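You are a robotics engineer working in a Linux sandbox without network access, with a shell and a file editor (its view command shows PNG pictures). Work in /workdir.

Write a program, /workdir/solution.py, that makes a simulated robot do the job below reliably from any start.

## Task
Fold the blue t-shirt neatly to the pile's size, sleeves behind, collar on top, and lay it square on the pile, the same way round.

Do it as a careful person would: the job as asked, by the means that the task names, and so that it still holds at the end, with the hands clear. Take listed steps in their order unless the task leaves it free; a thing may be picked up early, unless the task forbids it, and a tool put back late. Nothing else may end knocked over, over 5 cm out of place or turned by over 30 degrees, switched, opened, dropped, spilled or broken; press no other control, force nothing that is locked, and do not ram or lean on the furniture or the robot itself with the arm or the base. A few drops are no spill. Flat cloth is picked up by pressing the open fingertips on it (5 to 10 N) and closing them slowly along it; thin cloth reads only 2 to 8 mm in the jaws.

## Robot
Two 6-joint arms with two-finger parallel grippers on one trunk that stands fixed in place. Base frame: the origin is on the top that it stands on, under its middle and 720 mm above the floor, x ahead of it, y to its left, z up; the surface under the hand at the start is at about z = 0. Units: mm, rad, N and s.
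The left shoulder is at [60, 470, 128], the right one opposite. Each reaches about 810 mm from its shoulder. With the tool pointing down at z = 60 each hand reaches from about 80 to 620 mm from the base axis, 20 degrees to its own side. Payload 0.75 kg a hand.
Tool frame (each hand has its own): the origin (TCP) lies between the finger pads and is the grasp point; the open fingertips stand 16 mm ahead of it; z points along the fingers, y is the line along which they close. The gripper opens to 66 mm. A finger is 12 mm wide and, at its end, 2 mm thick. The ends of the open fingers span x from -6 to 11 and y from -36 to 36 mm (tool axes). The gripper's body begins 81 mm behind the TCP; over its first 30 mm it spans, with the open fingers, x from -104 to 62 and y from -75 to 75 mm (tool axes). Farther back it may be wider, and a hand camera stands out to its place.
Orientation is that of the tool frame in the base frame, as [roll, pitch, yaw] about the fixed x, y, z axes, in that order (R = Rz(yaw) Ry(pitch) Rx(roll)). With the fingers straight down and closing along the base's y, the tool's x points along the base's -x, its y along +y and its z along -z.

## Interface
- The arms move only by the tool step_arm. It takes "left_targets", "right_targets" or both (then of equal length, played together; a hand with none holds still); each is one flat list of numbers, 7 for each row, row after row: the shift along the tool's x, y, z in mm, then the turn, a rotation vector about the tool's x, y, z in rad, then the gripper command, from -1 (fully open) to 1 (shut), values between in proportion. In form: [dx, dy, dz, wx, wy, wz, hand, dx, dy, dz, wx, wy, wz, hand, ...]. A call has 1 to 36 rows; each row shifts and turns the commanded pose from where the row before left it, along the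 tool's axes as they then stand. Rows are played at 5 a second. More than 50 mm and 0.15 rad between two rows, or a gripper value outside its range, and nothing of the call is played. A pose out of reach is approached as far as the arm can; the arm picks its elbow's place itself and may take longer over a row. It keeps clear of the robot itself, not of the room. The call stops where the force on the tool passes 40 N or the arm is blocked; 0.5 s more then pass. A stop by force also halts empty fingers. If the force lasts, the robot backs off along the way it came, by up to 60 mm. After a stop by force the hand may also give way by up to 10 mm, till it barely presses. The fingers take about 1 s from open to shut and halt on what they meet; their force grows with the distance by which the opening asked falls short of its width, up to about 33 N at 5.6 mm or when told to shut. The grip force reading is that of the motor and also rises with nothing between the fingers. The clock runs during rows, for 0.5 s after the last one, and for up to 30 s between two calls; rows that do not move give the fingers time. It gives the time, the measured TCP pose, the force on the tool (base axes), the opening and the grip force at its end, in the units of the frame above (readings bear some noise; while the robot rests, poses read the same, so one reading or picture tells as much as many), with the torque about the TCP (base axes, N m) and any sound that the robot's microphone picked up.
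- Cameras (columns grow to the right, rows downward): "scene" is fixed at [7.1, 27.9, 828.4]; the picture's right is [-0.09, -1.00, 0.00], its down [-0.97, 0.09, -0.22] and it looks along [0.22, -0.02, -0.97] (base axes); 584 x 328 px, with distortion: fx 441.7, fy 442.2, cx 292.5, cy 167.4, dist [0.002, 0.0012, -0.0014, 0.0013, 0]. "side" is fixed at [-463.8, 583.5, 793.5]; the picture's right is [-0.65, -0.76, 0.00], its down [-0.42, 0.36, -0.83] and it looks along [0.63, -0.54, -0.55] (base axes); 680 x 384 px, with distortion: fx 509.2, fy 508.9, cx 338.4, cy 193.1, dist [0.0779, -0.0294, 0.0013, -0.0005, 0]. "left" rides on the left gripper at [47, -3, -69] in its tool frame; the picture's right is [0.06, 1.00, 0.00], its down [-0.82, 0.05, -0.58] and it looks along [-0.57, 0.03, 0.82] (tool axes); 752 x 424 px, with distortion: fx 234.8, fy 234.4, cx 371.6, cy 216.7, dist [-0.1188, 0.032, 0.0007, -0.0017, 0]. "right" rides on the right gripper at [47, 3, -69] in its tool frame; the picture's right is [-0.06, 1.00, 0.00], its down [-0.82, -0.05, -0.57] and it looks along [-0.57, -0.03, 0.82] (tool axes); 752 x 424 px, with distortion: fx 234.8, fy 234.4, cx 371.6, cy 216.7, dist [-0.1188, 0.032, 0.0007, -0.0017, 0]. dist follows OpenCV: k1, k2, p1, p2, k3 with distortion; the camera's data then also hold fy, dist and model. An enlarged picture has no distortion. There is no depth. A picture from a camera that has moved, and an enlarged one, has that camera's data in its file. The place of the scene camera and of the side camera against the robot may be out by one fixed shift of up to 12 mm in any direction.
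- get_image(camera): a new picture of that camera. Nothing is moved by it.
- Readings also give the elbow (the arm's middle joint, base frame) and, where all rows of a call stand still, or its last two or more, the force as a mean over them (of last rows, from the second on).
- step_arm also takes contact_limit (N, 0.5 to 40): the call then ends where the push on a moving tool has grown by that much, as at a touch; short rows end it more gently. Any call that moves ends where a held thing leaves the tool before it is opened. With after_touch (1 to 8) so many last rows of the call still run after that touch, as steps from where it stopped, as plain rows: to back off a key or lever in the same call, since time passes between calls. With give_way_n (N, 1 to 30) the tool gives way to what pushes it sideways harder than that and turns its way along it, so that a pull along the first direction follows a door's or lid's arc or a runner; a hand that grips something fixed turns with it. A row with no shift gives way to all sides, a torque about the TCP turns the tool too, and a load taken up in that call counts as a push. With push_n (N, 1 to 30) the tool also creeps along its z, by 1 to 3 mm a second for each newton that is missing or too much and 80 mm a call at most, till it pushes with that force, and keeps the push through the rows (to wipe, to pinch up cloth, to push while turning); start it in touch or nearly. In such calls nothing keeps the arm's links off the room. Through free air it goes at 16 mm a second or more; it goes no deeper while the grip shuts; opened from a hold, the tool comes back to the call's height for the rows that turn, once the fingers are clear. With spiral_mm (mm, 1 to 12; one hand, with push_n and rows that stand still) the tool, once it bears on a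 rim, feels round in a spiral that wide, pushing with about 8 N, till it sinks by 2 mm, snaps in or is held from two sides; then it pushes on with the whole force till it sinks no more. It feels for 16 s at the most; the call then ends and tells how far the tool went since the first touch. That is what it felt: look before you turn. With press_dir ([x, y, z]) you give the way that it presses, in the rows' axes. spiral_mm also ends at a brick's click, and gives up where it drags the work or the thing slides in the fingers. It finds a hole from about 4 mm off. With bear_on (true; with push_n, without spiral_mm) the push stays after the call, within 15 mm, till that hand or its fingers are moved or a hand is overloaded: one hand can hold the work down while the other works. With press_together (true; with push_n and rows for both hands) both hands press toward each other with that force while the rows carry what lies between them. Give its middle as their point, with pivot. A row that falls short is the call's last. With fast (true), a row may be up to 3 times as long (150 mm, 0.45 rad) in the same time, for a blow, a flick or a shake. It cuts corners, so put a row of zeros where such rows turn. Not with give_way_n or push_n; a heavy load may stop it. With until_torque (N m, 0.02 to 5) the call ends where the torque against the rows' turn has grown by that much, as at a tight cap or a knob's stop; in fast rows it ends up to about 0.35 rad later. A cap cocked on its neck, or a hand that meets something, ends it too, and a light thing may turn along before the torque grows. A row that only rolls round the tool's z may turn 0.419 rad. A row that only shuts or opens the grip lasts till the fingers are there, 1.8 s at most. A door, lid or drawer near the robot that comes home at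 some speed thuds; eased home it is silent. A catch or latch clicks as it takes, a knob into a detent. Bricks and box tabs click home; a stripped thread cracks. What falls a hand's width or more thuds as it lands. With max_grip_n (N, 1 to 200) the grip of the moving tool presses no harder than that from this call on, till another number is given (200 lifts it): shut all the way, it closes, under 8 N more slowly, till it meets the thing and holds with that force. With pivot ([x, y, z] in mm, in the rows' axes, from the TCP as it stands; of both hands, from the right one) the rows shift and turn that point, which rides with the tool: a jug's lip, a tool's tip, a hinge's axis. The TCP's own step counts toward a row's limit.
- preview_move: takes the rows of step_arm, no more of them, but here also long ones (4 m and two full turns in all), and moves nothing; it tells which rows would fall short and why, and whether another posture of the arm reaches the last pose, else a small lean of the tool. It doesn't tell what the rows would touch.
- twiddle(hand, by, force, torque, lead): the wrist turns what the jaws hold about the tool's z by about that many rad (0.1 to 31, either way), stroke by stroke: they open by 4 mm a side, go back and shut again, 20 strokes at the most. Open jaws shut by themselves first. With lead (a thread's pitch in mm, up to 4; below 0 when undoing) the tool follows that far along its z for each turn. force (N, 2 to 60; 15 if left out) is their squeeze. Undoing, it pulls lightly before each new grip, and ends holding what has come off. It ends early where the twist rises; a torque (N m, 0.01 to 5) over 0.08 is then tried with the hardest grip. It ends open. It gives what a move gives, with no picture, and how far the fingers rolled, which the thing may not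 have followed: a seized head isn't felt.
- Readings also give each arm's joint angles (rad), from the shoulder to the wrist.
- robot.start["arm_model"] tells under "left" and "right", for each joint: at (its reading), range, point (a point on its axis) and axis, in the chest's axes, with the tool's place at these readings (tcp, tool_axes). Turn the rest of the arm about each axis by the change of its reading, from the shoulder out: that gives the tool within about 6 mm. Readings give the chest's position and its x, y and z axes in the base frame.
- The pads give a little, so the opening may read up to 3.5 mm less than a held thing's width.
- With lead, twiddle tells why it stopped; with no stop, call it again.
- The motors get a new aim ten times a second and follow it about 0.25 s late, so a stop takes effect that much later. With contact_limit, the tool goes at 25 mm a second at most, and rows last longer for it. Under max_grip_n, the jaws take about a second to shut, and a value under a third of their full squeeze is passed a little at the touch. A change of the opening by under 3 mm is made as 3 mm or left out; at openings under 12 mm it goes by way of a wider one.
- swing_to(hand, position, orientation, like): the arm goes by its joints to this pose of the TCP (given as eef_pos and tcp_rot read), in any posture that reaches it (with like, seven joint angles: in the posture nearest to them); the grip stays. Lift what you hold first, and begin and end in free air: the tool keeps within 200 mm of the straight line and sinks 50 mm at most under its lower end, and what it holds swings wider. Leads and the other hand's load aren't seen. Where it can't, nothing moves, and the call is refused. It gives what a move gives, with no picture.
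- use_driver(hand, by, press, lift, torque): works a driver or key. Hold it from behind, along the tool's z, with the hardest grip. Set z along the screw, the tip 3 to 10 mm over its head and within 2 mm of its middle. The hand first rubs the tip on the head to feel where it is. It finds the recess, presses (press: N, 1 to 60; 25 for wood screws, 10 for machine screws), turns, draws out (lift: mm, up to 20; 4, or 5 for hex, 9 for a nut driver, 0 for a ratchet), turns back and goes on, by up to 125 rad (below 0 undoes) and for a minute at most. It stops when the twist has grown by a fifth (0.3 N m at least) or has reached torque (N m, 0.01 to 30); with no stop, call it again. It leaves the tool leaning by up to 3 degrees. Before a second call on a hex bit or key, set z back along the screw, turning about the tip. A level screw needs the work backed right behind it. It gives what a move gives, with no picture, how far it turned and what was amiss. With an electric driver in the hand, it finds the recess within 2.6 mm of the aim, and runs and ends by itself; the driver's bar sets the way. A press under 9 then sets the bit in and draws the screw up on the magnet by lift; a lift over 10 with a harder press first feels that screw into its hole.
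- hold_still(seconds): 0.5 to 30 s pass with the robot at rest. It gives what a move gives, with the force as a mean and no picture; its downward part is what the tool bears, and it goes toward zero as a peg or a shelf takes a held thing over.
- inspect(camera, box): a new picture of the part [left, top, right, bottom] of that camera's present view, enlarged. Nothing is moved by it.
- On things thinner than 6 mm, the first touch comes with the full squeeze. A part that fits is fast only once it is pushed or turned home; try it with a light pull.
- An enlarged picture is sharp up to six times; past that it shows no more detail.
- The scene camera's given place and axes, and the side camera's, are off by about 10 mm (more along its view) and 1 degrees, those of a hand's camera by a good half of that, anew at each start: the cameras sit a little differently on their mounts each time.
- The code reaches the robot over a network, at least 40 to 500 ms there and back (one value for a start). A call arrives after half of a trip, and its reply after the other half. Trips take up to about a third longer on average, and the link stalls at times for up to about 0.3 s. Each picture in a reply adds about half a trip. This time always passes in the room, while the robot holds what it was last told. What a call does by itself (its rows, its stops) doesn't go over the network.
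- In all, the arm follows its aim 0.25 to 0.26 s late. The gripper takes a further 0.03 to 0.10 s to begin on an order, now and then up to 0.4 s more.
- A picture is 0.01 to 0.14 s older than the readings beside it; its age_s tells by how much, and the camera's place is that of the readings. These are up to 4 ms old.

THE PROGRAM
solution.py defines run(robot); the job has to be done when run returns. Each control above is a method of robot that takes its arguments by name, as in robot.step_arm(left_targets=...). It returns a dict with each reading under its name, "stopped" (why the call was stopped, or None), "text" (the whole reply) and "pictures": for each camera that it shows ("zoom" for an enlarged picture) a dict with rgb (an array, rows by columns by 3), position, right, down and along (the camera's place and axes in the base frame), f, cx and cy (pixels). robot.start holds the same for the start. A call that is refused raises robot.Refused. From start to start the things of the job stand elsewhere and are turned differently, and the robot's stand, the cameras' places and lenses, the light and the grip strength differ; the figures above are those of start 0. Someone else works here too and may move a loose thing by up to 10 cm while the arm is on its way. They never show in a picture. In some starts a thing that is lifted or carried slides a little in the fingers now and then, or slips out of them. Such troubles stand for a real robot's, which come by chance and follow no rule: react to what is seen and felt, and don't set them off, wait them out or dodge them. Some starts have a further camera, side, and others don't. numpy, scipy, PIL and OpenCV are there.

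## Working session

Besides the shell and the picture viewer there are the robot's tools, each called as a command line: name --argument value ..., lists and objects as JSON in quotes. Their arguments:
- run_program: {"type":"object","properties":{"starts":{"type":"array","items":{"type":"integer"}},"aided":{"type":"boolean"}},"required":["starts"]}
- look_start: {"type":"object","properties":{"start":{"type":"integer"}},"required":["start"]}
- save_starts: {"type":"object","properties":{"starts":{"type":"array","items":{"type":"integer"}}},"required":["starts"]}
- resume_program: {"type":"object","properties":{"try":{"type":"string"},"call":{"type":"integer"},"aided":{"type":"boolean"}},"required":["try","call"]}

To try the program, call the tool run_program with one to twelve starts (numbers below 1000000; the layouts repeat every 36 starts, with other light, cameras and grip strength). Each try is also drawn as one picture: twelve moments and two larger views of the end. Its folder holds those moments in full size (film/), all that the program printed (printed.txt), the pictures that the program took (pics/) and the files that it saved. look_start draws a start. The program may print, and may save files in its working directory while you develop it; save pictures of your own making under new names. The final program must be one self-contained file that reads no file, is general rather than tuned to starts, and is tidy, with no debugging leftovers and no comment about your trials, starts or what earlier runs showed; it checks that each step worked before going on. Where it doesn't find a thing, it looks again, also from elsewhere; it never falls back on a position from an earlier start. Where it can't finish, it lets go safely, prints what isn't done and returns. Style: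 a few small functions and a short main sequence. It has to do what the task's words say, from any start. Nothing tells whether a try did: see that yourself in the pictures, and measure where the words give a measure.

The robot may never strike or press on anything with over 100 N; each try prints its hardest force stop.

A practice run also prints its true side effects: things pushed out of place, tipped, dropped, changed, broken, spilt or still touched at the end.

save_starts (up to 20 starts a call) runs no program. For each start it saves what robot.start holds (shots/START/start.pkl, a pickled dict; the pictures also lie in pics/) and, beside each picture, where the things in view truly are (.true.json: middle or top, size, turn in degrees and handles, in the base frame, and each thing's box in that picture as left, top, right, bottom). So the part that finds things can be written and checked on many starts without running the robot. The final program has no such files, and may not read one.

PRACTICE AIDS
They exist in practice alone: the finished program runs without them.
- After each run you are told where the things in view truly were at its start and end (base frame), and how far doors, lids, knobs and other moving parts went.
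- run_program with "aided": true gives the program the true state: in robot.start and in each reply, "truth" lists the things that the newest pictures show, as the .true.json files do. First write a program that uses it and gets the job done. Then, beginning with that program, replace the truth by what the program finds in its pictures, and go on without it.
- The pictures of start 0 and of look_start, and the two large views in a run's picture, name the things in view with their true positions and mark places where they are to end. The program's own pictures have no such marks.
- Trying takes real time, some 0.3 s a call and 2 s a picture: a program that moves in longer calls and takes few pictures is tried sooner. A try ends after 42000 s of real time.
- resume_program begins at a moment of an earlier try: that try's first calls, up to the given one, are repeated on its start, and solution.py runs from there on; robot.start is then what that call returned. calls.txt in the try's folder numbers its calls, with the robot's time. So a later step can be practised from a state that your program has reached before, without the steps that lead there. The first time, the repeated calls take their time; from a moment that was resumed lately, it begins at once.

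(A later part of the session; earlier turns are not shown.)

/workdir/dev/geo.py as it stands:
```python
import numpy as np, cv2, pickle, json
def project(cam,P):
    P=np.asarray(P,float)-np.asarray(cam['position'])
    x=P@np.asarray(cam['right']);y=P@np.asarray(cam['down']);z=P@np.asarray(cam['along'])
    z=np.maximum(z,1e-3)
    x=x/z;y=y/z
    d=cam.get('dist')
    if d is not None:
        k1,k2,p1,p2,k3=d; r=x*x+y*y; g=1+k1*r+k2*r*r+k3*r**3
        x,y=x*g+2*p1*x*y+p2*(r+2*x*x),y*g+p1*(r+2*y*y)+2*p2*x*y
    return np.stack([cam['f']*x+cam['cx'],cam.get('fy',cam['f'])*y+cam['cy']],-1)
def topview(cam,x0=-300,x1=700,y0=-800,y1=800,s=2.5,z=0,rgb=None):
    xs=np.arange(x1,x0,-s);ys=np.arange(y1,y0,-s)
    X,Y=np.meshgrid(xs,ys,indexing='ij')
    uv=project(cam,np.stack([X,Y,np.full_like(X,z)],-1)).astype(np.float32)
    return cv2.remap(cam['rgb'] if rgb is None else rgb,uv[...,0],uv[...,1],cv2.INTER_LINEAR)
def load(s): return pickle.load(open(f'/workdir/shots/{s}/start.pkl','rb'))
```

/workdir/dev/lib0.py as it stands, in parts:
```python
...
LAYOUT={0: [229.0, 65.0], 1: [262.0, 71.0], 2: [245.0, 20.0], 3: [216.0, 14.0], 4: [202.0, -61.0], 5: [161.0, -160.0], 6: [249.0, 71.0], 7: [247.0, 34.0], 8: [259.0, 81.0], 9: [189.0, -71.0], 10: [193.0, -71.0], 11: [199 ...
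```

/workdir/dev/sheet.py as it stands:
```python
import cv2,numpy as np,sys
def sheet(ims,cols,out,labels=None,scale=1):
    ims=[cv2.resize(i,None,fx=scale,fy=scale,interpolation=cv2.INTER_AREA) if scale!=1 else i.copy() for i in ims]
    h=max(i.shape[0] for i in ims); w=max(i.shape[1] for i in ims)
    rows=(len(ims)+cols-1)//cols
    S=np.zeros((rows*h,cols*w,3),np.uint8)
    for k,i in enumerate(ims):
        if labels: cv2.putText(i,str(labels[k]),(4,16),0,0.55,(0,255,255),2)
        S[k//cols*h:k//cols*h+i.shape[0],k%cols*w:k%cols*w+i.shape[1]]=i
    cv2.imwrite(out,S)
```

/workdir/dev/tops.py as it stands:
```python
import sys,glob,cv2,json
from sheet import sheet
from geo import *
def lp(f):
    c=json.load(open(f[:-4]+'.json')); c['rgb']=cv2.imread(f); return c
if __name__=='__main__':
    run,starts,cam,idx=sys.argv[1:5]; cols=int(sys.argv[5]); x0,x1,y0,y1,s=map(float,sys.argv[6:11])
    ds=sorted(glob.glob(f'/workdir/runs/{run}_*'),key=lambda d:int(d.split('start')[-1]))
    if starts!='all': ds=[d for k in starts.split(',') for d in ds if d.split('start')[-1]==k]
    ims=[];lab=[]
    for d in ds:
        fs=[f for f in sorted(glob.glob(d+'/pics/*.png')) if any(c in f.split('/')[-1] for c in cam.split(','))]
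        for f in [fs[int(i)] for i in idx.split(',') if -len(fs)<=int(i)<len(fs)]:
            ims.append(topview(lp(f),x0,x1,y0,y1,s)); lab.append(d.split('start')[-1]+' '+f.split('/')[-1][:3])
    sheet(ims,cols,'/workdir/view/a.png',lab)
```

View /workdir/start0/pics/000_side.png

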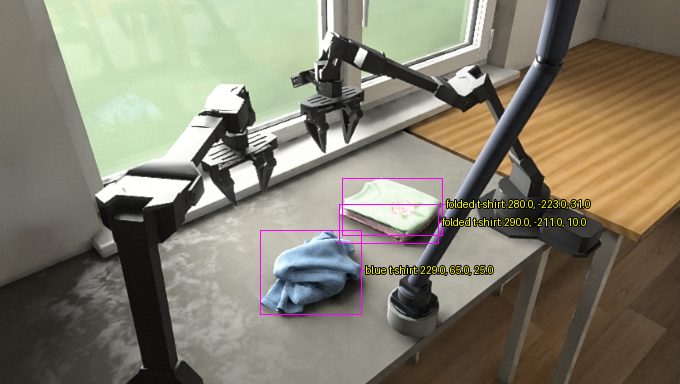

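```bash
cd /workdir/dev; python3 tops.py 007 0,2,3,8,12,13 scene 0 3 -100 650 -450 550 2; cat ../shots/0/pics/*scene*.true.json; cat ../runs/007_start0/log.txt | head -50
```

```text
{"time_s": 0.0, "things": [{"name": "blue t-shirt", "centre": [229.0, 65.0, 25.0], "corners": [[153.0, 161.0, 9.0], [161.0, -6.0, 26.0], [325.0, -29.0, 5.0], [229.0, 211.0, 10.0]], "top_z": 73.0, "own_corners": [[196.0, 89.0, 2.0], [222.0, 31.0, 39.0], [220.0, -44.0, 18.0], [208.0, 180.0, 1.0]], "lies_open": 0.23, "neck": [329.0, -20.0, 5.0], "box": [186, 112, 321, 208]}, {"name": "folded t-shirt", "centre": [280.0, -223.0, 31.0], "size": [189.0, 229.0, 21.0], "yaw": -78.0, "tilt": 0, "foot_top_z": [21.0, 42.0], "box": [352, 68, 468, 186]}, {"name": "folded t-shirt", "centre": [290.0, -211.0, 10.0], "size": [189.0, 229.0, 21.0], "yaw": -81.0, "tilt": 0, "foot_top_z": [-2.0, 22.0], "box": [347, 82, 385, 185]}]}roll 0 h 2
pre wall 2 clock 1.9 
    l cmd [200. 258. 260.] off [ 3.  -1.9  0.3] rot [-0.4 -0.2 -0.3] F [6.0, -7.6, 4.3] w 66.0 gf 0
    r cmd [ 200. -258.  260.] off [1.7 0.7 0.6] rot [ 0.1 -0.1  0.1] F [4.3, 7.6, 6.3] w 66.0 gf 0
over wall 16 clock 6.5 
    l cmd [218. 187.  14.] off [ 2.5 -3.4  6. ] rot [-0.7 -0.5  0. ] F [0.8, -1.6, 6.1] w 44.0 gf 0
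    r cmd [234. -35.  14.] off [0.9 2.4 6.9] rot [ 0.7 -0.4  0.2] F [0.2, 2.7, 4.4] w 50.0 gf 0
close wall 65 clock 8.9 
    l cmd [218. 187.  14.] off [ 2.  -4.3  5.5] rot [-0.8 -0.7  0.3] F [2.3, -3.0, 8.0] w 3.6 gf 24
    r cmd [234. -35.  14.] off [0.4 2.4 5.9] rot [ 0.8 -0.4  0.3] F [0.0, 0.8, 3.7] w 3.2 gf 33
lift wall 94 clock 13.9 
    l cmd [520. 374. 320.] off [ 3.  -3.7 -6.7] rot [-0.9  1.3 -0.2] F [23.2, -0.4, 10.9] w 3.4 gf 23
    r cmd [520. -94. 320.] off [-7.3  5.5  5.9] rot [ 1.  -0.   0.7] F [2.4, 3.2, 4.5] w 3.2 gf 33
    TRUTH [[518.0, 276.0, 31.0], [494.0, -7.0, 40.0], [515.0, -100.0, 323.0], [523.0, 361.0, 299.0]] neck [551.0, 115.0, 242.0] open 0.18 top 355.0
lay wall 59 clock 17.1 
    l cmd [205. 374.  22.] off [ 3.3 -5.2  2.6] rot [-1.2 -0.4  0.1] F [6.3, -3.2, 2.7] w 3.4 gf 23
    r cmd [205. -94.  22.] off [0.7 5.1 8.1] rot [ 1.3 -0.6  0.5] F [0.8, 4.6, 3.3] w 3.2 gf 32
open wall 34 clock 19.6 
    l cmd [205. 374. 150.] off [-1.  -1.7 -4.8] rot [-0.6  0.2  0.1] F [0.6, -0.3, -7.0] w 30.4 gf 0
    r cmd [205. -94. 150.] off [-2.2 -2.9 -7.2] rot [-0.7  0.3  0.2] F [0.3, 0.2, -7.0] w 30.4 gf 0
park wall 3 clock 23.8 
    l cmd [330. 470. 280.] off [-2.6 -1.4 -2.5] rot [-1.   0.2 -0.5] F [-7.6, -0.6, -7.5] w 66.0 gf 0
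    r cmd [ 330. -470.  280.] off [-2.8 -0.4 -4.2] rot [1.1 0.4 0.2] F [-7.6, -0.3, -8.1] w 66.0 gf 0
    TRUTH [[475.0, 317.0, 14.0], [463.0, -3.0, 2.0], [198.0, -76.0, 15.0], [208.0, 366.0, 4.0]] neck [300.0, 138.0, 16.0] open 0.68 top 38.0
over wall 3 clock 28.1 
    l cmd [277. 244.  48.] off [ 2.4 -2.1  5.5] rot [-0.3 -0.6 -0. ] F [1.8, 0.0, 5.8] w 49.6 gf 0
    r cmd [273.  34.  48.] off [1.2 1.5 7.2] rot [ 0.4 -0.6 -0.2] F [0.7, 2.8, 4.8] w 49.6 gf 0
down wall 10 clock 29.8 
    l cmd [277. 244.  20.] off [ 2.9 -3.2  4.8] rot [-0.4 -0.6 -0.1] F [1.7, -0.9, 6.4] w 49.6 gf 0
    r cmd [273.  34.  18.] off [1.5 2.4 7.3] rot [ 0.6 -0.5 -0.2] F [1.3, 2.7, 4.7] w 49.6 gf 0
    tips [np.float64(6.3), np.float64(7.1)]
down wall 11 clock 30.6 
    l cmd [277. 244.  16.] off [ 3.1 -3.4  5.1] rot [-0.4 -0.7  0.1] F [1.5, -0.3, 7.6] w 49.6 gf 0
    r cmd [273.  34.  13.] off [1.7 2.  6.8] rot [ 0.4 -0.5 -0.2] F [-0.1, 0.7, 4.0] w 49.6 gf 0
    tips [np.float64(2.3), np.float64(1.5)]
close wall 40 clock 33.2 
    l cmd [277. 244.  16.] off [ 2.1 -4.1  4.9] rot [-0.9 -0.6 -0.1] F [-2.0, -0.6, 6.4] w 4.6 gf 24
    r cmd [273.  34.  13.] off [0.3 0.8 4.3] rot [ 0.3 -0.2 -0.1] F [-3.4, -6.9, 1.7] w 0.0 gf 0
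    tips [np.float64(2.3), np.float64(-0.8)]
unfold wall 27 clock 34.8 
    l cmd [247. 244.  76.] off [-0.1  0.8 -3.1] rot [ 0.2  0.2 -0.1] F [2.4, -2.2, -7.0] w 4.4 gf 24
    r cmd [243.  34.  76.] off [ -0.6  -2.5 -14. ] rot [-1.3  0.5  0.1] F [-0.4, 0.3, -7.3] w 0.0 gf 0
    TRUTH [[390.0, 351.0, 16.0], [451.0, 43.0, 4.0], [194.0, -71.0, 16.0], [243.0, 366.0, 4.0]] neck [272.0, 143.0, 58.0] open 0.58 top 77.0
unfold wall 29 clock 36.8 
    l cmd [127. 247.  24.] off [ 3.1 -3.8  4.5] rot [-0.8 -0.7 -0. ] F [2.4, -1.2, 6.6] w 4.4 gf 24
    r cmd [123.  37.  24.] off [-0.1  3.   7.8] rot [ 0.7 -0.4  0.2] F [0.8, 2.6, 5.1] w 0.0 gf 0
open wall 30 clock 39.2 
    l cmd [127. 247. 150.] off [-1.4  1.2 -5.4] rot [ 0.4 -0.3  0.1] F [1.4, -0.6, -6.3] w 30.4 gf 0
    r cmd [123.  37. 150.] off [ -1.   -2.  -13.5] rot [-1.4 -0.   0.4] F [0.1, 1.3, -7.0] w 30.0 gf 0
park wall 4 clock 43.2 
```

View /workdir/view/a.png

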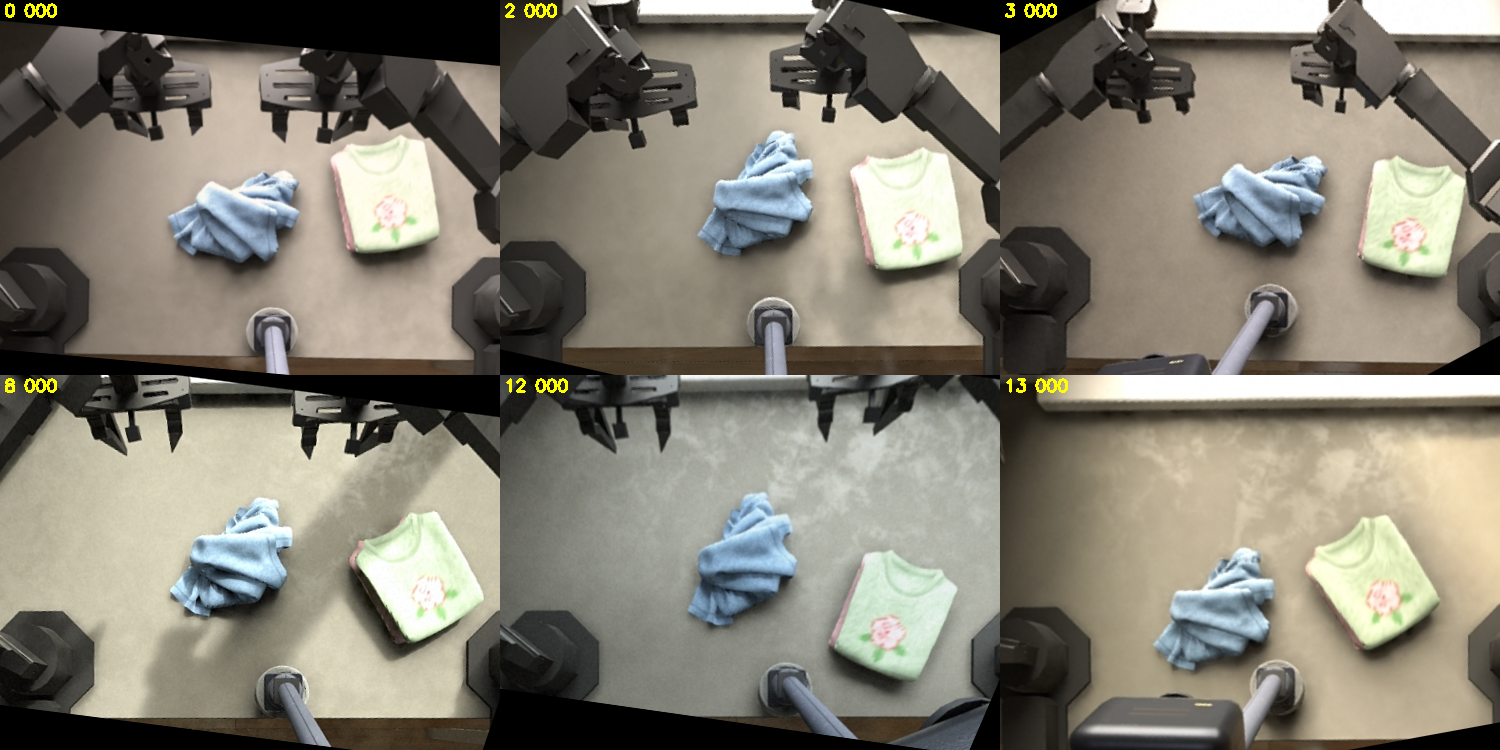

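```bash
cd /workdir/dev; cat > lay.py <<'E'
import sys,json,glob
from geo import *
from sheet import sheet
ims=[];lab=[]
for s in sys.argv[1].split(','):
    st=load(s); c=st['pictures']['scene']; x0,x1,y0,y1,k=-250,600,-550,550,3.0
    im=topview(c,x0,x1,y0,y1,k)[...,::-1].copy()
    for x in range(-200,600,100): cv2.line(im,(0,int((x1-x)/k)),(im.shape[1],int((x1-x)/k)),(0,255,255) if x==400 else (90,90,90),1)
    for y in range(-500,600,100): cv2.line(im,(int((y1-y)/k),0),(int((y1-y)/k),im.shape[0]),(90,90,90),1)
    T=json.load(open(glob.glob(f'../shots/{s}/pics/*scene.true.json')[0]))['things']
    for t in T:
        if 'size' in t:
            b=cv2.boxPoints(((t['centre'][0],t['centre'][1]),tuple(t['size'][:2]),t['yaw']))
            cv2.polylines(im,[np.int32([[(y1-y)/k,(x1-x)/k] for x,y in b])],True,(0,0,255),1)
    ims.append(im);lab.append(s)
sheet(ims,int(sys.argv[2]),'/workdir/view/a.png',lab)
E
python3 lay.py 4,5,9,10,11,18,20,26,27,28,29,30,31,32,33 4
```

```text
(no output)
```

View /workdir/view/a.png

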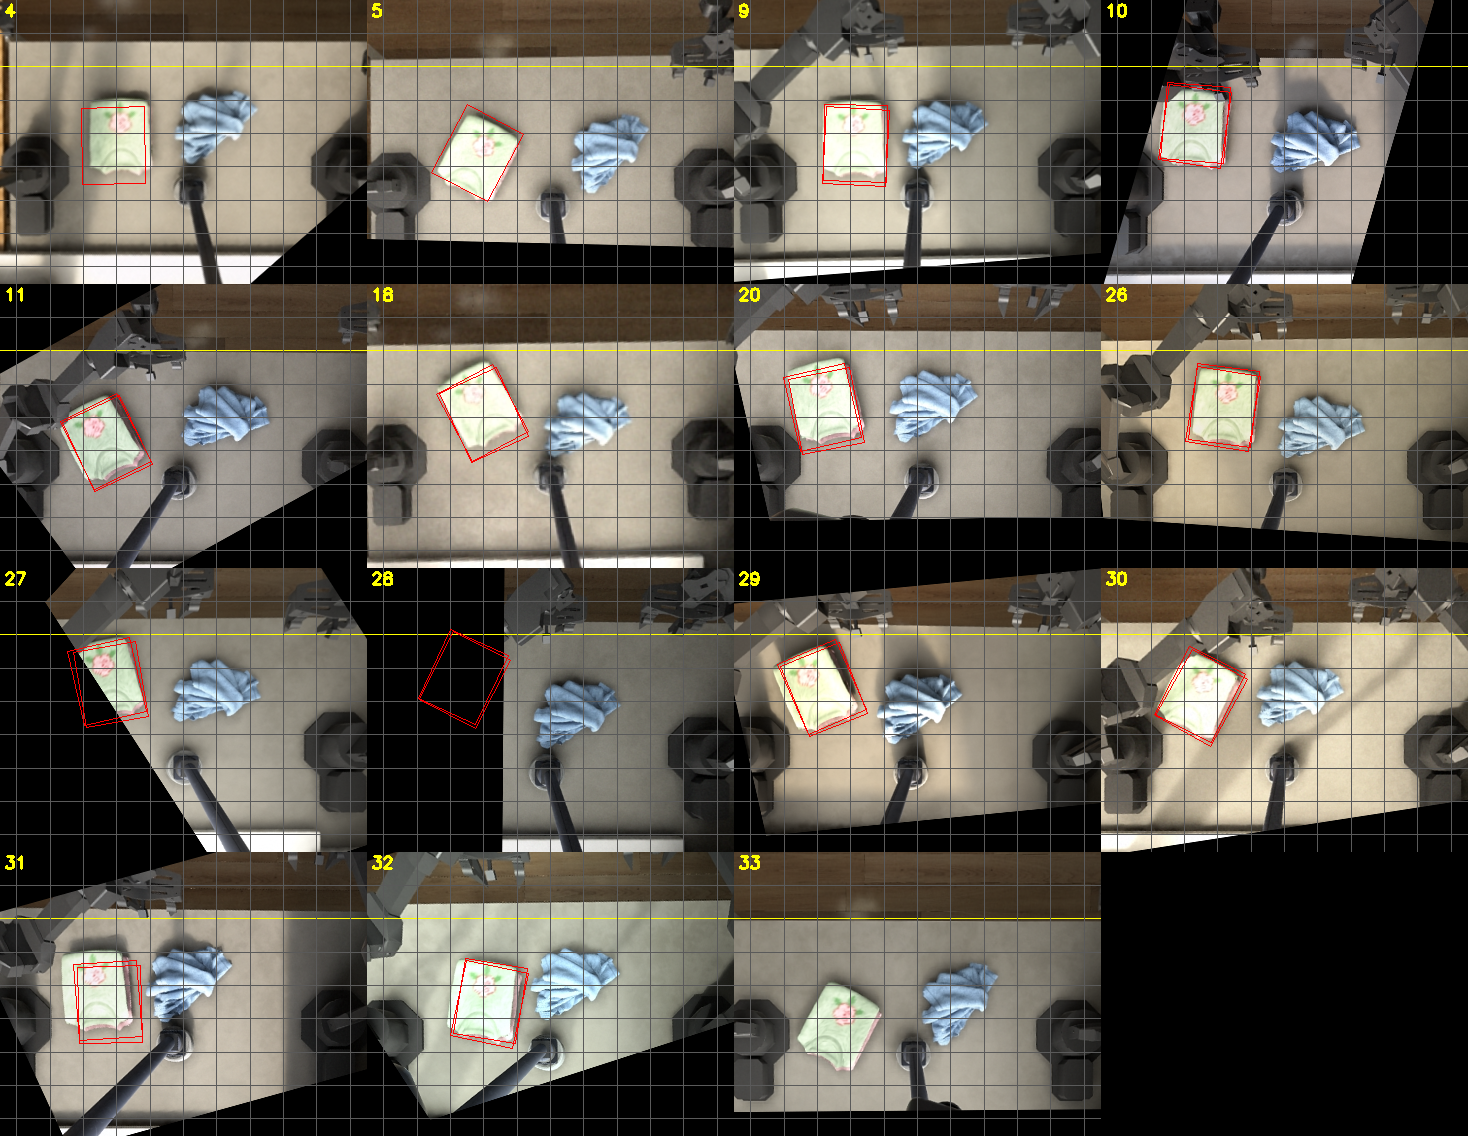

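```bash
cd /workdir/dev
cat > lib1.py <<'E'
import numpy as np, cv2, time, pickle, copy
_LOG=open('log.txt','w')
def print(*a):
    _LOG.write(' '.join(map(str,a))+'\n'); _LOG.flush()
from scipy.spatial.transform import Rotation as Rot
np.set_printoptions(suppress=True,precision=1)
HANDS=('N','F')
SH={'N':np.array([60.,470,128]),'F':np.array([60.,-470,128])}
def unit(a): return np.array([np.cos(a),np.sin(a)])
def ang(v): return np.arctan2(v[1],v[0])
def norm(v): return np.asarray(v,float)/np.linalg.norm(v)
def tilt(t): return Rot.from_rotvec([t[1],-t[0],0]).as_matrix()
def grip(w): return 1-w/33.
def feasible(h,p,R):
    w=np.asarray(p,float)-200*R[:,2]-SH[h]; d=np.linalg.norm(w); r=np.hypot(*w[:2])
    if d>596: return False
    q=np.arccos((d*d-306**2-300**2)/(2*306*300)); a=np.arctan2(r,w[2])-np.arctan2(300*np.sin(q),306+300*np.cos(q))+q
    f=np.array([*(w[:2]/r*np.sin(a)),np.cos(a)])
    return f@R[:,2]>np.cos(2.08)
def pose(h,w):
    "w=[x,y,z,yaw,tx,ty,grip]"
    out=norm((w[:3]-SH[h])[:2]); Z=Rot.from_euler('z',w[3]).as_matrix()@np.diag([-1.,1,-1]); t=np.array(w[4:6])
    for k in np.arange(0,1.001,0.01):
        Q=tilt(t+(out*1.6-t)*k)@Z
        if feasible(h,w[:3],Q): return Q
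    print('    UNREACHABLE',h,w); return Q
def near_yaw(h,p,yaw,period=2*np.pi):
    a=ang(np.asarray(p)[:2]-SH[h][:2]); return a+(yaw-a+period/2)%period-period/2
class Rig:
    def __init__(s,robot,m):
        s.robot=robot; s.m=m; s.M=np.array([1.,m,1]); s.name=dict(zip(HANDS,('left','right')[::m])); s.r=robot.start; s.log=[]; s.truth=robot.start.get('truth'); s.T0=time.time(); s.way={}; s.cmd={}
        for h in HANDS:
            s.cmd[h]=[s.pos(h),s.rot(h)]; s.resync(h,-1. if s.width(h)>60 else 1. if s.get(h,'grip_force')>10 else grip(s.width(h)))
    def resync(s,h,g):
        R=s.rot(h); t=R[:2,2]/max(1e-6,np.linalg.norm(R[:2,2]))*np.arccos(-R[2,2]); Z=tilt(t).T@R
        s.way[h]=np.array([*s.pos(h),near_yaw(h,s.pos(h),np.arctan2(-Z[0,1],Z[1,1])),*t,g])
    def get(s,h,k): return s.r[s.name[h]+'_'+k]
    def width(s,h): return s.get(h,'gripper_width')
    def pos(s,h): return np.array(s.get(h,'eef_pos'),float)*s.M
    def rot(s,h): return s.M[:,None]*Rot.from_euler('xyz',s.get(h,'tcp_rot')).as_matrix()*s.M
    def shirt(s):
        t=[t for t in s.truth if 'blue' in t['name']][0]
        return dict(t,**{k:np.array(t[k])*s.M for k in('centre','corners','own_corners','neck')})
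    def tell(s):
        t=s.shirt(); print('    TRUTH',t['own_corners'].round().tolist(),'neck',t['neck'],'open',t['lies_open'],'top',t['top_z'],{k:v for k,v in t.items() if k not in('name','centre','corners','own_corners','neck','lies_open','top_z','box')})
    def note(s,tag,r,t0,hands=()):
        if r.get('truth'): s.truth=r['truth']
        print('%s wall %.0f clock %s %s'%(tag,time.time()-t0,r.get('clock'),(r['stopped'] or '')[:90]))
        for h in hands:
            e=Rot.from_matrix(s.rot(h)@s.cmd[h][1].T).as_rotvec()
            print('    %s cmd %s off %s rot %s tilt %.0f F %s w %.1f gf %.0f'%(h,s.cmd[h][0].round(),s.pos(h)-s.cmd[h][0],np.degrees(e),np.degrees(np.arccos(-s.rot(h)[2,2])),s.get(h,'force'),s.width(h),s.get(h,'grip_force')))
    def go(s,tag,*legs,step=45,**opts):
        hs=[h for h in HANDS if any(h in g for g in legs)]; rows=[]; cur={h:list(s.cmd[h]) for h in hs}; big=3 if opts.get('fast') else 1
        for g in legs:
            goal={h:np.array([c if v is None else v for v,c in zip(list(g.get(h,[]))+[None]*7,s.way[h])],float) for h in hs}
            n=max([g.get('n',1)]+[int(np.ceil(max(np.linalg.norm((goal[h]-s.way[h])[:3])/g.get('step',step),np.linalg.norm((goal[h]-s.way[h])[3:6])/0.13/big))) for h in hs])
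            for i in range(1,n+1):
                to={h:s.way[h]+(goal[h]-s.way[h])*i/n for h in hs}; to={h:(w[:3],pose(h,w)) for h,w in to.items()}
                k=max(1,*[int(np.ceil(max(np.linalg.norm(to[h][0]-cur[h][0])/49.5,Rot.from_matrix(cur[h][1].T@to[h][1]).magnitude()/0.149)/big)) for h in hs])
                d={h:((to[h][0]-cur[h][0])/k,Rot.from_matrix(cur[h][1].T@to[h][1]).as_rotvec()/k) for h in hs}
                for _ in range(k):
                    row={}
                    for h in hs:
                        r=[*(cur[h][1].T@d[h][0]*s.M),*(d[h][1]*s.M*s.m),goal[h][6]]
                        cur[h]=[cur[h][0]+d[h][0],cur[h][1]@Rot.from_rotvec(d[h][1]).as_matrix()]; row[h]=(r,cur[h])
                    rows.append(row)
            s.way.update(goal)
        for a in range(0,len(rows),36):
            t0=time.time(); part=rows[a:a+36]
            s.r=s.robot.step_arm(**{s.name[h]+'_targets':[float(x) for r in part for x in r[h][0]] for h in hs},**opts)
            for h in hs: s.cmd[h]=part[-1][h][1]
            s.note(tag,s.r,t0,hs)
            extra=s.r['text'].split('chest axes')[1].split('\n')[1:]
            if extra: print('    TEXT',' '.join(extra)[:300])
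            if s.r['stopped']:
                for h in hs: s.cmd[h]=[s.pos(h),s.rot(h)]; s.resync(h,s.way[h][6])
                break
        s.log.append((tag,{k:v for k,v in s.r.items() if k not in('text','pictures')},copy.deepcopy(s.cmd),copy.deepcopy(s.way)))
        return s.r
    def pic(s,c,box=None):
        c=s.name.get(c,c); r=s.robot.get_image(camera=c) if box is None else s.robot.inspect(camera=c,box=[int(x) for x in box])
        if r.get('truth'): s.truth=r['truth']
        p=r['pictures'][c if box is None else 'zoom']
        s.log.append(('pic '+c,{k:v for k,v in p.items() if k!='rgb'},r.get('truth')))
        return p
    def look(s,cams=('scene','side')):
        for c in cams:
            if c!='side' or c in s.robot.start['pictures']: s.pic(c)
        s.tell()
    def save(s): pickle.dump(s.log,open('log.pkl','wb')); print('total wall %.0f'%(time.time()-s.T0), 'began',time.strftime('%H:%M:%S',time.gmtime(s.T0)))
    def park(s,hs=HANDS,z=280):
        s.go('park',{h:[None,None,max(150,s.way[h][2])] for h in hs},{h:[330,SH[h][1]*(1.15 if h=='N' else 0.8),z,0,0,0,-1] for h in hs})
    def pinch(s,G,z=14):
        "G: hand -> (xy, yaw, tilt vector, width)"
        s.go('over',{h:[None,None,max(130,s.way[h][2])] for h in G},{h:[*G[h][0][:2],130,near_yaw(h,G[h][0],G[h][1]),*G[h][2],grip(G[h][3])] for h in G},{h:[None,None,z+20] for h in G},dict(step=10,**{h:[None,None,z] for h in G}))
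        s.go('close',{h:[None]*6+[1] for h in G},max_grip_n=25)
    def drop(s,hs=HANDS,w=30,away=(0,0)):
        s.go('open',dict(n=3,**{h:[None,None,s.way[h][2]+1,None,None,None,grip(w)] for h in hs}),dict(step=25,**{h:[*(s.way[h][:2]+away),s.way[h][2]+45] for h in hs}),{h:[None,None,max(130,s.way[h][2]+45)] for h in hs})
def which(robot):
    c=np.array([t for t in robot.start['truth'] if 'blue' in t['name']][0]['centre'][:2]); return min(LAYOUT,key=lambda k:np.linalg.norm(c-LAYOUT[k]))
BEHIND=[4,5,9,10,11,18,20,26,27,28,29,30,31,32,33]
E
grep '^LAYOUT' lib0.py >> lib1.py
python3 - <<'E' >> lib1.py
import json,glob
P={}
for s in range(36):
    c=[t for f in glob.glob(f'/workdir/shots/{s}/pics/*.true.json') for t in json.load(open(f))['things'] if 'size' in t]
    if c:
        t=max(c,key=lambda t:t['centre'][2]); P[s]=[*t['centre'][:2],t['yaw']]
print('PILE=',P)
E
tail -1 lib1.py
cat > e6.py <<'E'
def cuffs(b):
    t=b.shirt(); A,B=t['own_corners'][2:,:2]
    ex=norm(B-A); ey=np.array([-ex[1],ex[0]])*b.m
    b.go('pre',{h:[200,SH[h][1]*0.55,260,0,0,0] for h in HANDS})
    b.pinch({'F':(A+ex*8-ey*14,ang(ex),ex*0.3,50),'N':(B+ex*6-ey*10,ang(-ex),-ex*0.3,44)})
    Y=140; X=410
    def hold(x,half,z,lean): return {h:[x,Y+s*half,z,-s*np.pi/2,0,-s*lean] for h,s in (('N',1),('F',-1))}
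    b.go('lift',dict(step=30,**{h:[None,None,100] for h in HANDS}),hold(300,160,280,0.5),hold(X-60,215,400,0.7),dict(step=25,**hold(X-10,234,360,0.6)),dict(step=15,**hold(X,234,320,0.6)))
    b.go('lay',hold(X-90,234,260,0.6),hold(190,234,130,0.4))
    b.go('lower',{'N':[200,350,60]})
    b.drop(['N']); b.park(['N']); b.look()
class Sheet:
    def __init__(s,O,ev,eu): s.O,s.ev,s.eu=np.array(O,float),np.array(ev),np.array(eu)
    def at(s,u,v): return s.O+s.eu*u+s.ev*v
    def held(s,P,q,beta,alpha,shift=0,z0=12):
        n=unit(beta); D=np.dot(n,P)-q; p=np.array(P)+n*(D*(np.cos(alpha)-1)+shift)
        return [*s.at(*p),z0+D*np.sin(alpha)]
def side(b,beta,shake):
    t=b.shirt(); H=t['own_corners'][:2,:2]; H=H[np.argsort(H[:,1])]; u=norm(H[1]-H[0]); v=np.array([u[1],-u[0]])
    b.pinch({'N':(H[0]+u*10-v*15,ang(-v),-v*0.3,50)})
    far=b.m>0
    if far: ev=unit(np.radians(90)); S=Sheet((310,-35),ev,(ev[1],-ev[0]))
    else: ev=unit(np.radians(75)); S=Sheet((165,-30),ev,(-ev[1],ev[0]))
    P={'F':(228,105),'N':(143,385)}; yaw={'F':ang(ev)+np.pi/2,'N':ang(ev)-np.pi}
    def hold(q,beta,alpha,shift,lean,dz=0):
        g={h:S.held(P[h],q,beta,np.radians(alpha),shift)+[yaw[h],*(-S.eu*lean)] for h in HANDS}
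        for h in g: g[h][2]+=dz
        return g
    qmin=lambda be: unit(be)@(-245,65)
    top=hold(qmin(beta)-25,beta,90,-55,0)
    mid={'F':[250,0,300,2.3,0,0.3],'N':[330,250,380,-2.2,0,-0.3]}
    b.go('lift',dict(step=30,N=[None,None,100],F=[None,None,200]),mid,top)
    if shake:
        up=lambda dz:{h:[None,None,top[h][2]+dz] for h in HANDS}
        b.go('shake',up(-90),up(0),up(-90),up(0),dict(n=2,**up(0)),step=140,fast=True)
    b.look()
    b2=min(beta,np.radians(25))
    b.go('lay',hold(qmin(beta)+35,beta,90,-25,0.1),hold(0,b2/2,90,0,0.3),hold(92,0,40 if far else 75,0,0.4))
    b.look(('scene',))
    b.go('fold',hold(92,0,90,0,0,-5),hold(92,0,135,0,-0.3,-5),dict(step=20,**hold(92,0,180,8,-0.5,20)),step=30)
    b.drop(); b.park(); b.look()
def run(robot):
    k=which(robot); b=Rig(robot,-1 if k in BEHIND else 1)
    i=[0,2,3,8,12,14,4,9,18,20,26,29].index(k); beta=np.radians([16,30,42][i%3]); shake=(i//3)%2
    print('beta',np.degrees(beta),'shake',shake)
    cuffs(b); side(b,beta,shake); b.save()
E
cat > fake.py <<'E'
"dry run of solution.py against a kinematic stand-in (syntax and reach only)"
import sys,pickle,json,glob,os,numpy as np
from scipy.spatial.transform import Rotation as Rot
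class Fake:
    class Refused(Exception): pass
    def __init__(s,k):
        s.start=pickle.load(open(f'/workdir/shots/{k}/start.pkl','rb'))
        s.start['truth']=[t for f in glob.glob(f'/workdir/shots/{k}/pics/*scene.true.json') for t in json.load(open(f))['things']]
        s.r={k:v for k,v in s.start.items() if k!='pictures'}; s.r['stopped']=None; s.r['text']='chest axes'; s.r['clock']=0.
    def step_arm(s,**a):
        for h in('left','right'):
            rows=np.reshape(a.get(h+'_targets',[]),(-1,7)); p=np.array(s.r[h+'_eef_pos'],float); R=Rot.from_euler('xyz',s.r[h+'_tcp_rot'])
            big=3 if a.get('fast') else 1; assert len(rows)<=36
            for r in rows:
                assert np.linalg.norm(r[:3])<=50*big and np.linalg.norm(r[3:6])<=0.15*big and abs(r[6])<=1,r
                p=p+R.apply(r[:3]); R=R*Rot.from_rotvec(r[3:6]); s.r[h+'_gripper_width']=max(3,33*(1-r[6])); s.r[h+'_grip_force']=25*(r[6]==1)
            s.r[h+'_eef_pos']=list(p); s.r[h+'_tcp_rot']=list(R.as_euler('xyz'))
            if len(rows): n=len(rows)
        s.r['clock']=round(s.r['clock']+n*0.2+0.5,1); return dict(s.r)
    def hold_still(s,seconds): return dict(s.r)
    def get_image(s,camera): return dict(s.r,pictures={camera:s.start['pictures'][camera]})
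    def inspect(s,camera,box): return dict(s.r,pictures={'zoom':s.start['pictures'][camera]})
os.chdir('/tmp'); ns={}; exec(compile(open('/workdir/solution.py').read(),'solution.py','exec'),ns); ns['run'](Fake(int(sys.argv[1])))
E
cat lib1.py e6.py > ../solution.py; for k in 3 4; do python3 fake.py $k; grep -v TRUTH /tmp/log.txt | cut -c1-100 | tail -32; done
```

```text
PILE= {0: [280.0, -223.0, -78.0], 1: [222.0, -250.0, -65.0], 2: [219.0, -260.0, -80.0], 3: [188.0, -274.0, -100.0], 4: [163.0, 210.0, 91.0], 5: [140.0, 219.0, 62.0], 6: [192.0, -247.0, -81.0], 7: [250.0, -294.0, -67.0], 8: [224.0, -260.0, -60.0], 9: [170.0, 185.0, 89.0], 10: [231.0, 267.0, 85.0], 11: [127.0, 233.0, 117.0], 12: [144.0, -208.0, -112.0], 13: [201.0, -182.0, -57.0], 14: [169.0, -223.0, -71.0], 15: [186.0, -252.0, -91.0], 16: [221.0, -233.0, -109.0], 17: [220.0, -252.0, -56.0], 18: [213.0, 203.0, 118.0], 19: [188.0, -237.0, -117.0], 20: [230.0, 285.0, 103.0], 21: [244.0, -243.0, -115.0], 22: [179.0, -224.0, -77.0], 23: [72.0, -210.0, -106.0], 24: [144.0, -235.0, -92.0], 25: [175.0, -244.0, -56.0], 26: [235.0, 181.0, 83.0], 27: [260.0, 229.0, 103.0], 28: [273.0, 261.0, 65.0], 29: [243.0, 286.0, 114.0], 30: [220.0, 252.0, 63.0], 31: [154.0, 226.0, 94.0], 32: [153.0, 180.0, 81.0], 34: [197.0, -167.0, -76.0], 35: [228.0, -244.0, -60.0]}
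lift wall 0 clock 10.6 
    N cmd [410. 374. 320.] off [0. 0. 0.] rot [ 0. -0. -0.] tilt 34 F [0.6, 0.3, 0.6] w 3.0 gf 25
    F cmd [410. -94. 320.] off [0. 0. 0.] rot [-0.  0.  0.] tilt 34 F [0.1, -0.4, -0.2] w 3.0 gf 25
lay wall 0 clock 12.7 
    N cmd [190. 374. 130.] off [-0.  0. -0.] rot [ 0. -0. -0.] tilt 23 F [0.6, 0.3, 0.6] w 3.0 gf 25
    F cmd [190. -94. 130.] off [-0. -0.  0.] rot [-0.  0.  0.] tilt 23 F [0.1, -0.4, -0.2] w 3.0 gf 
lower wall 0 clock 13.6 
    N cmd [200. 350.  60.] off [-0.  0. -0.] rot [ 0. -0. -0.] tilt 23 F [0.6, 0.3, 0.6] w 3.0 gf 25
open wall 0 clock 15.3 
    N cmd [200. 350. 130.] off [-0.  0. -0.] rot [ 0. -0. -0.] tilt 23 F [0.6, 0.3, 0.6] w 30.0 gf 0
park wall 0 clock 18.6 
    N cmd [330. 540. 280.] off [-0.  0.  0.] rot [ 0. -0. -0.] tilt 0 F [0.6, 0.3, 0.6] w 66.0 gf 0
over wall 0 clock 24.7 
    N cmd [189. -16.  14.] off [-0. -0.  0.] rot [-0. -0. -0.] tilt 17 F [0.6, 0.3, 0.6] w 50.0 gf 0
close wall 0 clock 25.4 
    N cmd [189. -16.  14.] off [-0. -0.  0.] rot [-0. -0. -0.] tilt 17 F [0.6, 0.3, 0.6] w 3.0 gf 25
lift wall 0 clock 31.5 
    N cmd [ 20. -40. 539.] off [-0.  0.  0.] rot [-0.  0. -0.] tilt 65 F [0.6, 0.3, 0.6] w 3.0 gf 25
    F cmd [ 197. -237.  415.] off [-0. -0.  0.] rot [0. 0. 0.] tilt 8 F [0.1, -0.4, -0.2] w 3.0 gf 2
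lay wall 0 clock 36.2 
    N cmd [441. 350.  45.] off [ 0. -0.  0.] rot [-0.  0. -0.] tilt 23 F [0.6, 0.3, 0.6] w 3.0 gf 25
    F cmd [506.  70.  99.] off [0. 0. 0.] rot [0. 0. 0.] tilt 39 F [0.1, -0.4, -0.2] w 3.0 gf 25
fold wall 0 clock 39.1 
    N cmd [359. 350.  32.] off [ 0. -0.  0.] rot [-0. -0. -0.] tilt 29 F [0.6, 0.3, 0.6] w 3.0 gf 25
    F cmd [274.  70.  32.] off [-0.  0. -0.] rot [0. 0. 0.] tilt 29 F [0.1, -0.4, -0.2] w 3.0 gf 25
open wall 0 clock 41.0 
    N cmd [359. 350. 130.] off [ 0. -0.  0.] rot [-0. -0. -0.] tilt 29 F [0.6, 0.3, 0.6] w 30.0 gf 0
    F cmd [274.  70. 130.] off [-0.  0.  0.] rot [0. 0. 0.] tilt 29 F [0.1, -0.4, -0.2] w 30.0 gf 0
park wall 0 clock 46.7 
    N cmd [330. 540. 280.] off [0. 0. 0.] rot [-0. -0. -0.] tilt 0 F [0.6, 0.3, 0.6] w 66.0 gf 0
    F cmd [ 330. -376.  280.] off [-0. -0.  0.] rot [ 0.  0. -0.] tilt 0 F [0.1, -0.4, -0.2] w 66.0 
total wall 0 began 21:23:34
lift wall 0 clock 11.6 
    N cmd [410. 374. 320.] off [-0.  0. -0.] rot [-0. -0.  0.] tilt 34 F [0.5, -0.2, -0.3] w 3.0 gf 
    F cmd [410. -94. 320.] off [ 0. -0.  0.] rot [ 0. -0. -0.] tilt 34 F [0.3, -0.3, -0.3] w 3.0 gf 
lay wall 0 clock 13.7 
    N cmd [190. 374. 130.] off [-0. -0. -0.] rot [-0. -0.  0.] tilt 23 F [0.5, -0.2, -0.3] w 3.0 gf 
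    F cmd [190. -94. 130.] off [-0.  0. -0.] rot [ 0.  0. -0.] tilt 23 F [0.3, -0.3, -0.3] w 3.0 gf 
lower wall 0 clock 14.6 
    N cmd [200. 350.  60.] off [-0. -0. -0.] rot [-0. -0.  0.] tilt 23 F [0.5, -0.2, -0.3] w 3.0 gf 
open wall 0 clock 16.3 
    N cmd [200. 350. 130.] off [-0. -0. -0.] rot [-0. -0.  0.] tilt 23 F [0.5, -0.2, -0.3] w 30.0 gf
park wall 0 clock 19.6 
    N cmd [330. 540. 280.] off [-0. -0. -0.] rot [-0. -0.  0.] tilt 0 F [0.5, -0.2, -0.3] w 66.0 gf 
over wall 0 clock 27.3 
    N cmd [194.  44.  14.] off [ 0. -0. -0.] rot [-0. -0.  0.] tilt 17 F [0.5, -0.2, -0.3] w 50.0 gf
close wall 0 clock 28.0 
    N cmd [194.  44.  14.] off [ 0. -0. -0.] rot [-0. -0.  0.] tilt 17 F [0.5, -0.2, -0.3] w 3.0 gf 
lift wall 0 clock 34.7 
    N cmd [590. 100. 498.] off [-0. -0.  0.] rot [-0. -0.  0.] tilt 83 F [0.5, -0.2, -0.3] w 3.0 gf 
    F cmd [ 440. -151.  503.] off [ 0. -0.  0.] rot [-0.  0. -0.] tilt 54 F [0.3, -0.3, -0.3] w 3.0 
lay wall 0 clock 39.6 
    N cmd [163. 369.  61.] off [-0. -0. -0.] rot [-0. -0.  0.] tilt 23 F [0.5, -0.2, -0.3] w 3.0 gf 
    F cmd [ 69. 104. 143.] off [0. 0. 0.] rot [ 0.  0. -0.] tilt 20 F [0.3, -0.3, -0.3] w 3.0 gf 25
fold wall 0 clock 42.5 
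    N cmd [217. 355.  32.] off [-0. -0. -0.] rot [-0. -0.  0.] tilt 29 F [0.5, -0.2, -0.3] w 3.0 gf 
    F cmd [227.  62.  32.] off [0. 0. 0.] rot [ 0.  0. -0.] tilt 29 F [0.3, -0.3, -0.3] w 3.0 gf 25
open wall 0 clock 44.4 
    N cmd [217. 355. 130.] off [-0. -0. -0.] rot [-0. -0.  0.] tilt 29 F [0.5, -0.2, -0.3] w 30.0 gf
    F cmd [227.  62. 130.] off [0. 0. 0.] rot [ 0.  0. -0.] tilt 28 F [0.3, -0.3, -0.3] w 30.0 gf 0
park wall 0 clock 49.7 
    N cmd [330. 540. 280.] off [-0.  0.  0.] rot [-0. -0.  0.] tilt 0 F [0.5, -0.2, -0.3] w 66.0 gf 
    F cmd [ 330. -376.  280.] off [ 0. -0.  0.] rot [ 0.  0. -0.] tilt 0 F [0.3, -0.3, -0.3] w 66.0 
total wall 0 began 21:23:34
```

```bash
cd /workdir/dev; python3 - <<'E'
s=open('e6.py').read()
s=s.replace("if far: ev=unit(np.radians(90)); S=Sheet((310,-35),ev,(ev[1],-ev[0]))","if far: ev=unit(np.pi/2-max(beta,0.28)); eu=np.array([ev[1],-ev[0]]); S=Sheet(np.array([115,115])+245*eu-65*ev,ev,eu)")
s=s.replace("""    b.go('lift',dict(step=30,N=[None,None,100],F=[None,None,200]),mid,top)
    if shake:
        up=lambda dz:{h:[None,None,top[h][2]+dz] for h in HANDS}
        b.go('shake',up(-90),up(0),up(-90),up(0),dict(n=2,**up(0)),step=140,fast=True)
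""","""    pre={'F':[260,0,430,np.pi,0,0],'N':[260,268,560,-np.pi/2,0,0]}
    b.go('lift',dict(step=30,N=[None,None,100],F=[None,None,200]),mid,pre)
    if shake:
        up=lambda dz:{h:[None,None,pre[h][2]+dz] for h in HANDS}
        b.go('shake',up(-90),up(0),up(-90),up(0),dict(n=2,**up(0)),step=140,fast=True)
    b.look(); b.go('top',top)
""")
s=s.replace("beta=np.radians([16,30,42][i%3])","beta=np.radians([6,16,27][i%3])").replace("b2=min(beta,np.radians(25))","b2=beta")
open('e6.py','w').write(s)
E
cat lib1.py e6.py > ../solution.py; for k in 0 2 3 4 18; do python3 fake.py $k; grep -A2 -E '^(top|UNRE)' /tmp/log.txt | cut -c1-80; grep UNRE /tmp/log.txt;  done
```

```text
top wall 0 clock 33.8 
    N cmd [ 85. 402. 456.] off [-0.  0.  0.] rot [ 0. -0. -0.] tilt 92 F [0.7, 0
    F cmd [ 35. 119. 512.] off [ 0. -0. -0.] rot [0. 0. 0.] tilt 73 F [2.1, 2.5,
    UNREACHABLE N [ 84.7 402.4 456.3  -1.9   0.    0.    1. ]
    UNREACHABLE N [114.2 397.2 436.3  -1.9  -0.    0.    1. ]
top wall 0 clock 32.0 
    N cmd [ 35. 316. 498.] off [-0.  0.  0.] rot [ 0. -0. -0.] tilt 29 F [0.6, 0
    F cmd [ 35.  23. 503.] off [-0.  0.  0.] rot [-0.  0.  0.] tilt 54 F [-0.4, 
top wall 0 clock 31.8 
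    N cmd [ 35. 224. 528.] off [-0.  0.  0.] rot [-0. -0. -0.] tilt 33 F [0.6, 0
    F cmd [ 35. -64. 477.] off [-0.  0.  0.] rot [ 0. -0. -0.] tilt 34 F [0.1, -
top wall 0 clock 35.6 
    N cmd [593. 200. 456.] off [-0. -0. -0.] rot [-0. -0. -0.] tilt 62 F [0.5, -
    F cmd [490. -68. 512.] off [ 0. -0.  0.] rot [ 0.  0. -0.] tilt 72 F [0.3, -
top wall 0 clock 34.8 
    N cmd [551.  -3. 528.] off [-0.  0. -0.] rot [-0. -0.  0.] tilt 92 F [0.2, -
    F cmd [ 358. -217.  477.] off [-0.  0. -0.] rot [0. 0. 0.] tilt 31 F [0.0, -
    UNREACHABLE N [550.8  -3.2 528.   -1.8   0.    0.    1. ]
```

```bash
cd /workdir/dev; sed -i 's/beta=np.radians(\[6,16,27\]\[i%3\])/beta=np.radians(([13,20,28] if b.m>0 else [6,14,22])[i%3])/; s/np.array(\[115,115\])/np.array([130,115])/' e6.py
cat lib1.py e6.py > ../solution.py; for k in 0 2 3 4 18; do python3 fake.py $k; grep -A2 -E '^(top|UNRE)' /tmp/log.txt | cut -c1-80; grep UNRE /tmp/log.txt;  done
```

```text
top wall 0 clock 32.0 
    N cmd [ 62. 343. 487.] off [-0.  0.  0.] rot [ 0. -0. -0.] tilt 29 F [0.7, 0
    F cmd [ 47.  52. 507.] off [ 0. -0. -0.] rot [0. 0. 0.] tilt 60 F [2.1, 2.5,
top wall 0 clock 31.8 
    N cmd [ 50. 283. 511.] off [-0.  0.  0.] rot [ 0. -0. -0.] tilt 30 F [0.6, 0
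    F cmd [ 50.  -9. 495.] off [-0.  0.  0.] rot [-0. -0.  0.] tilt 47 F [-0.4, 
top wall 0 clock 31.8 
    N cmd [ 50. 215. 530.] off [-0.  0.  0.] rot [-0. -0. -0.] tilt 33 F [0.6, 0
    F cmd [ 50. -72. 473.] off [-0.  0.  0.] rot [-0.  0. -0.] tilt 31 F [0.1, -
top wall 0 clock 35.6 
    N cmd [593. 200. 456.] off [-0. -0. -0.] rot [-0. -0. -0.] tilt 62 F [0.5, -
    F cmd [490. -68. 512.] off [ 0. -0.  0.] rot [ 0.  0. -0.] tilt 72 F [0.3, -
top wall 0 clock 34.8 
    N cmd [573.  42. 517.] off [-0.  0. -0.] rot [ 0. -0.  0.] tilt 92 F [0.2, -
    F cmd [ 398. -191.  491.] off [-0.  0. -0.] rot [0. 0. 0.] tilt 42 F [0.0, -
    UNREACHABLE N [573.5  42.1 516.6  -1.8   0.    0.    1. ]
```

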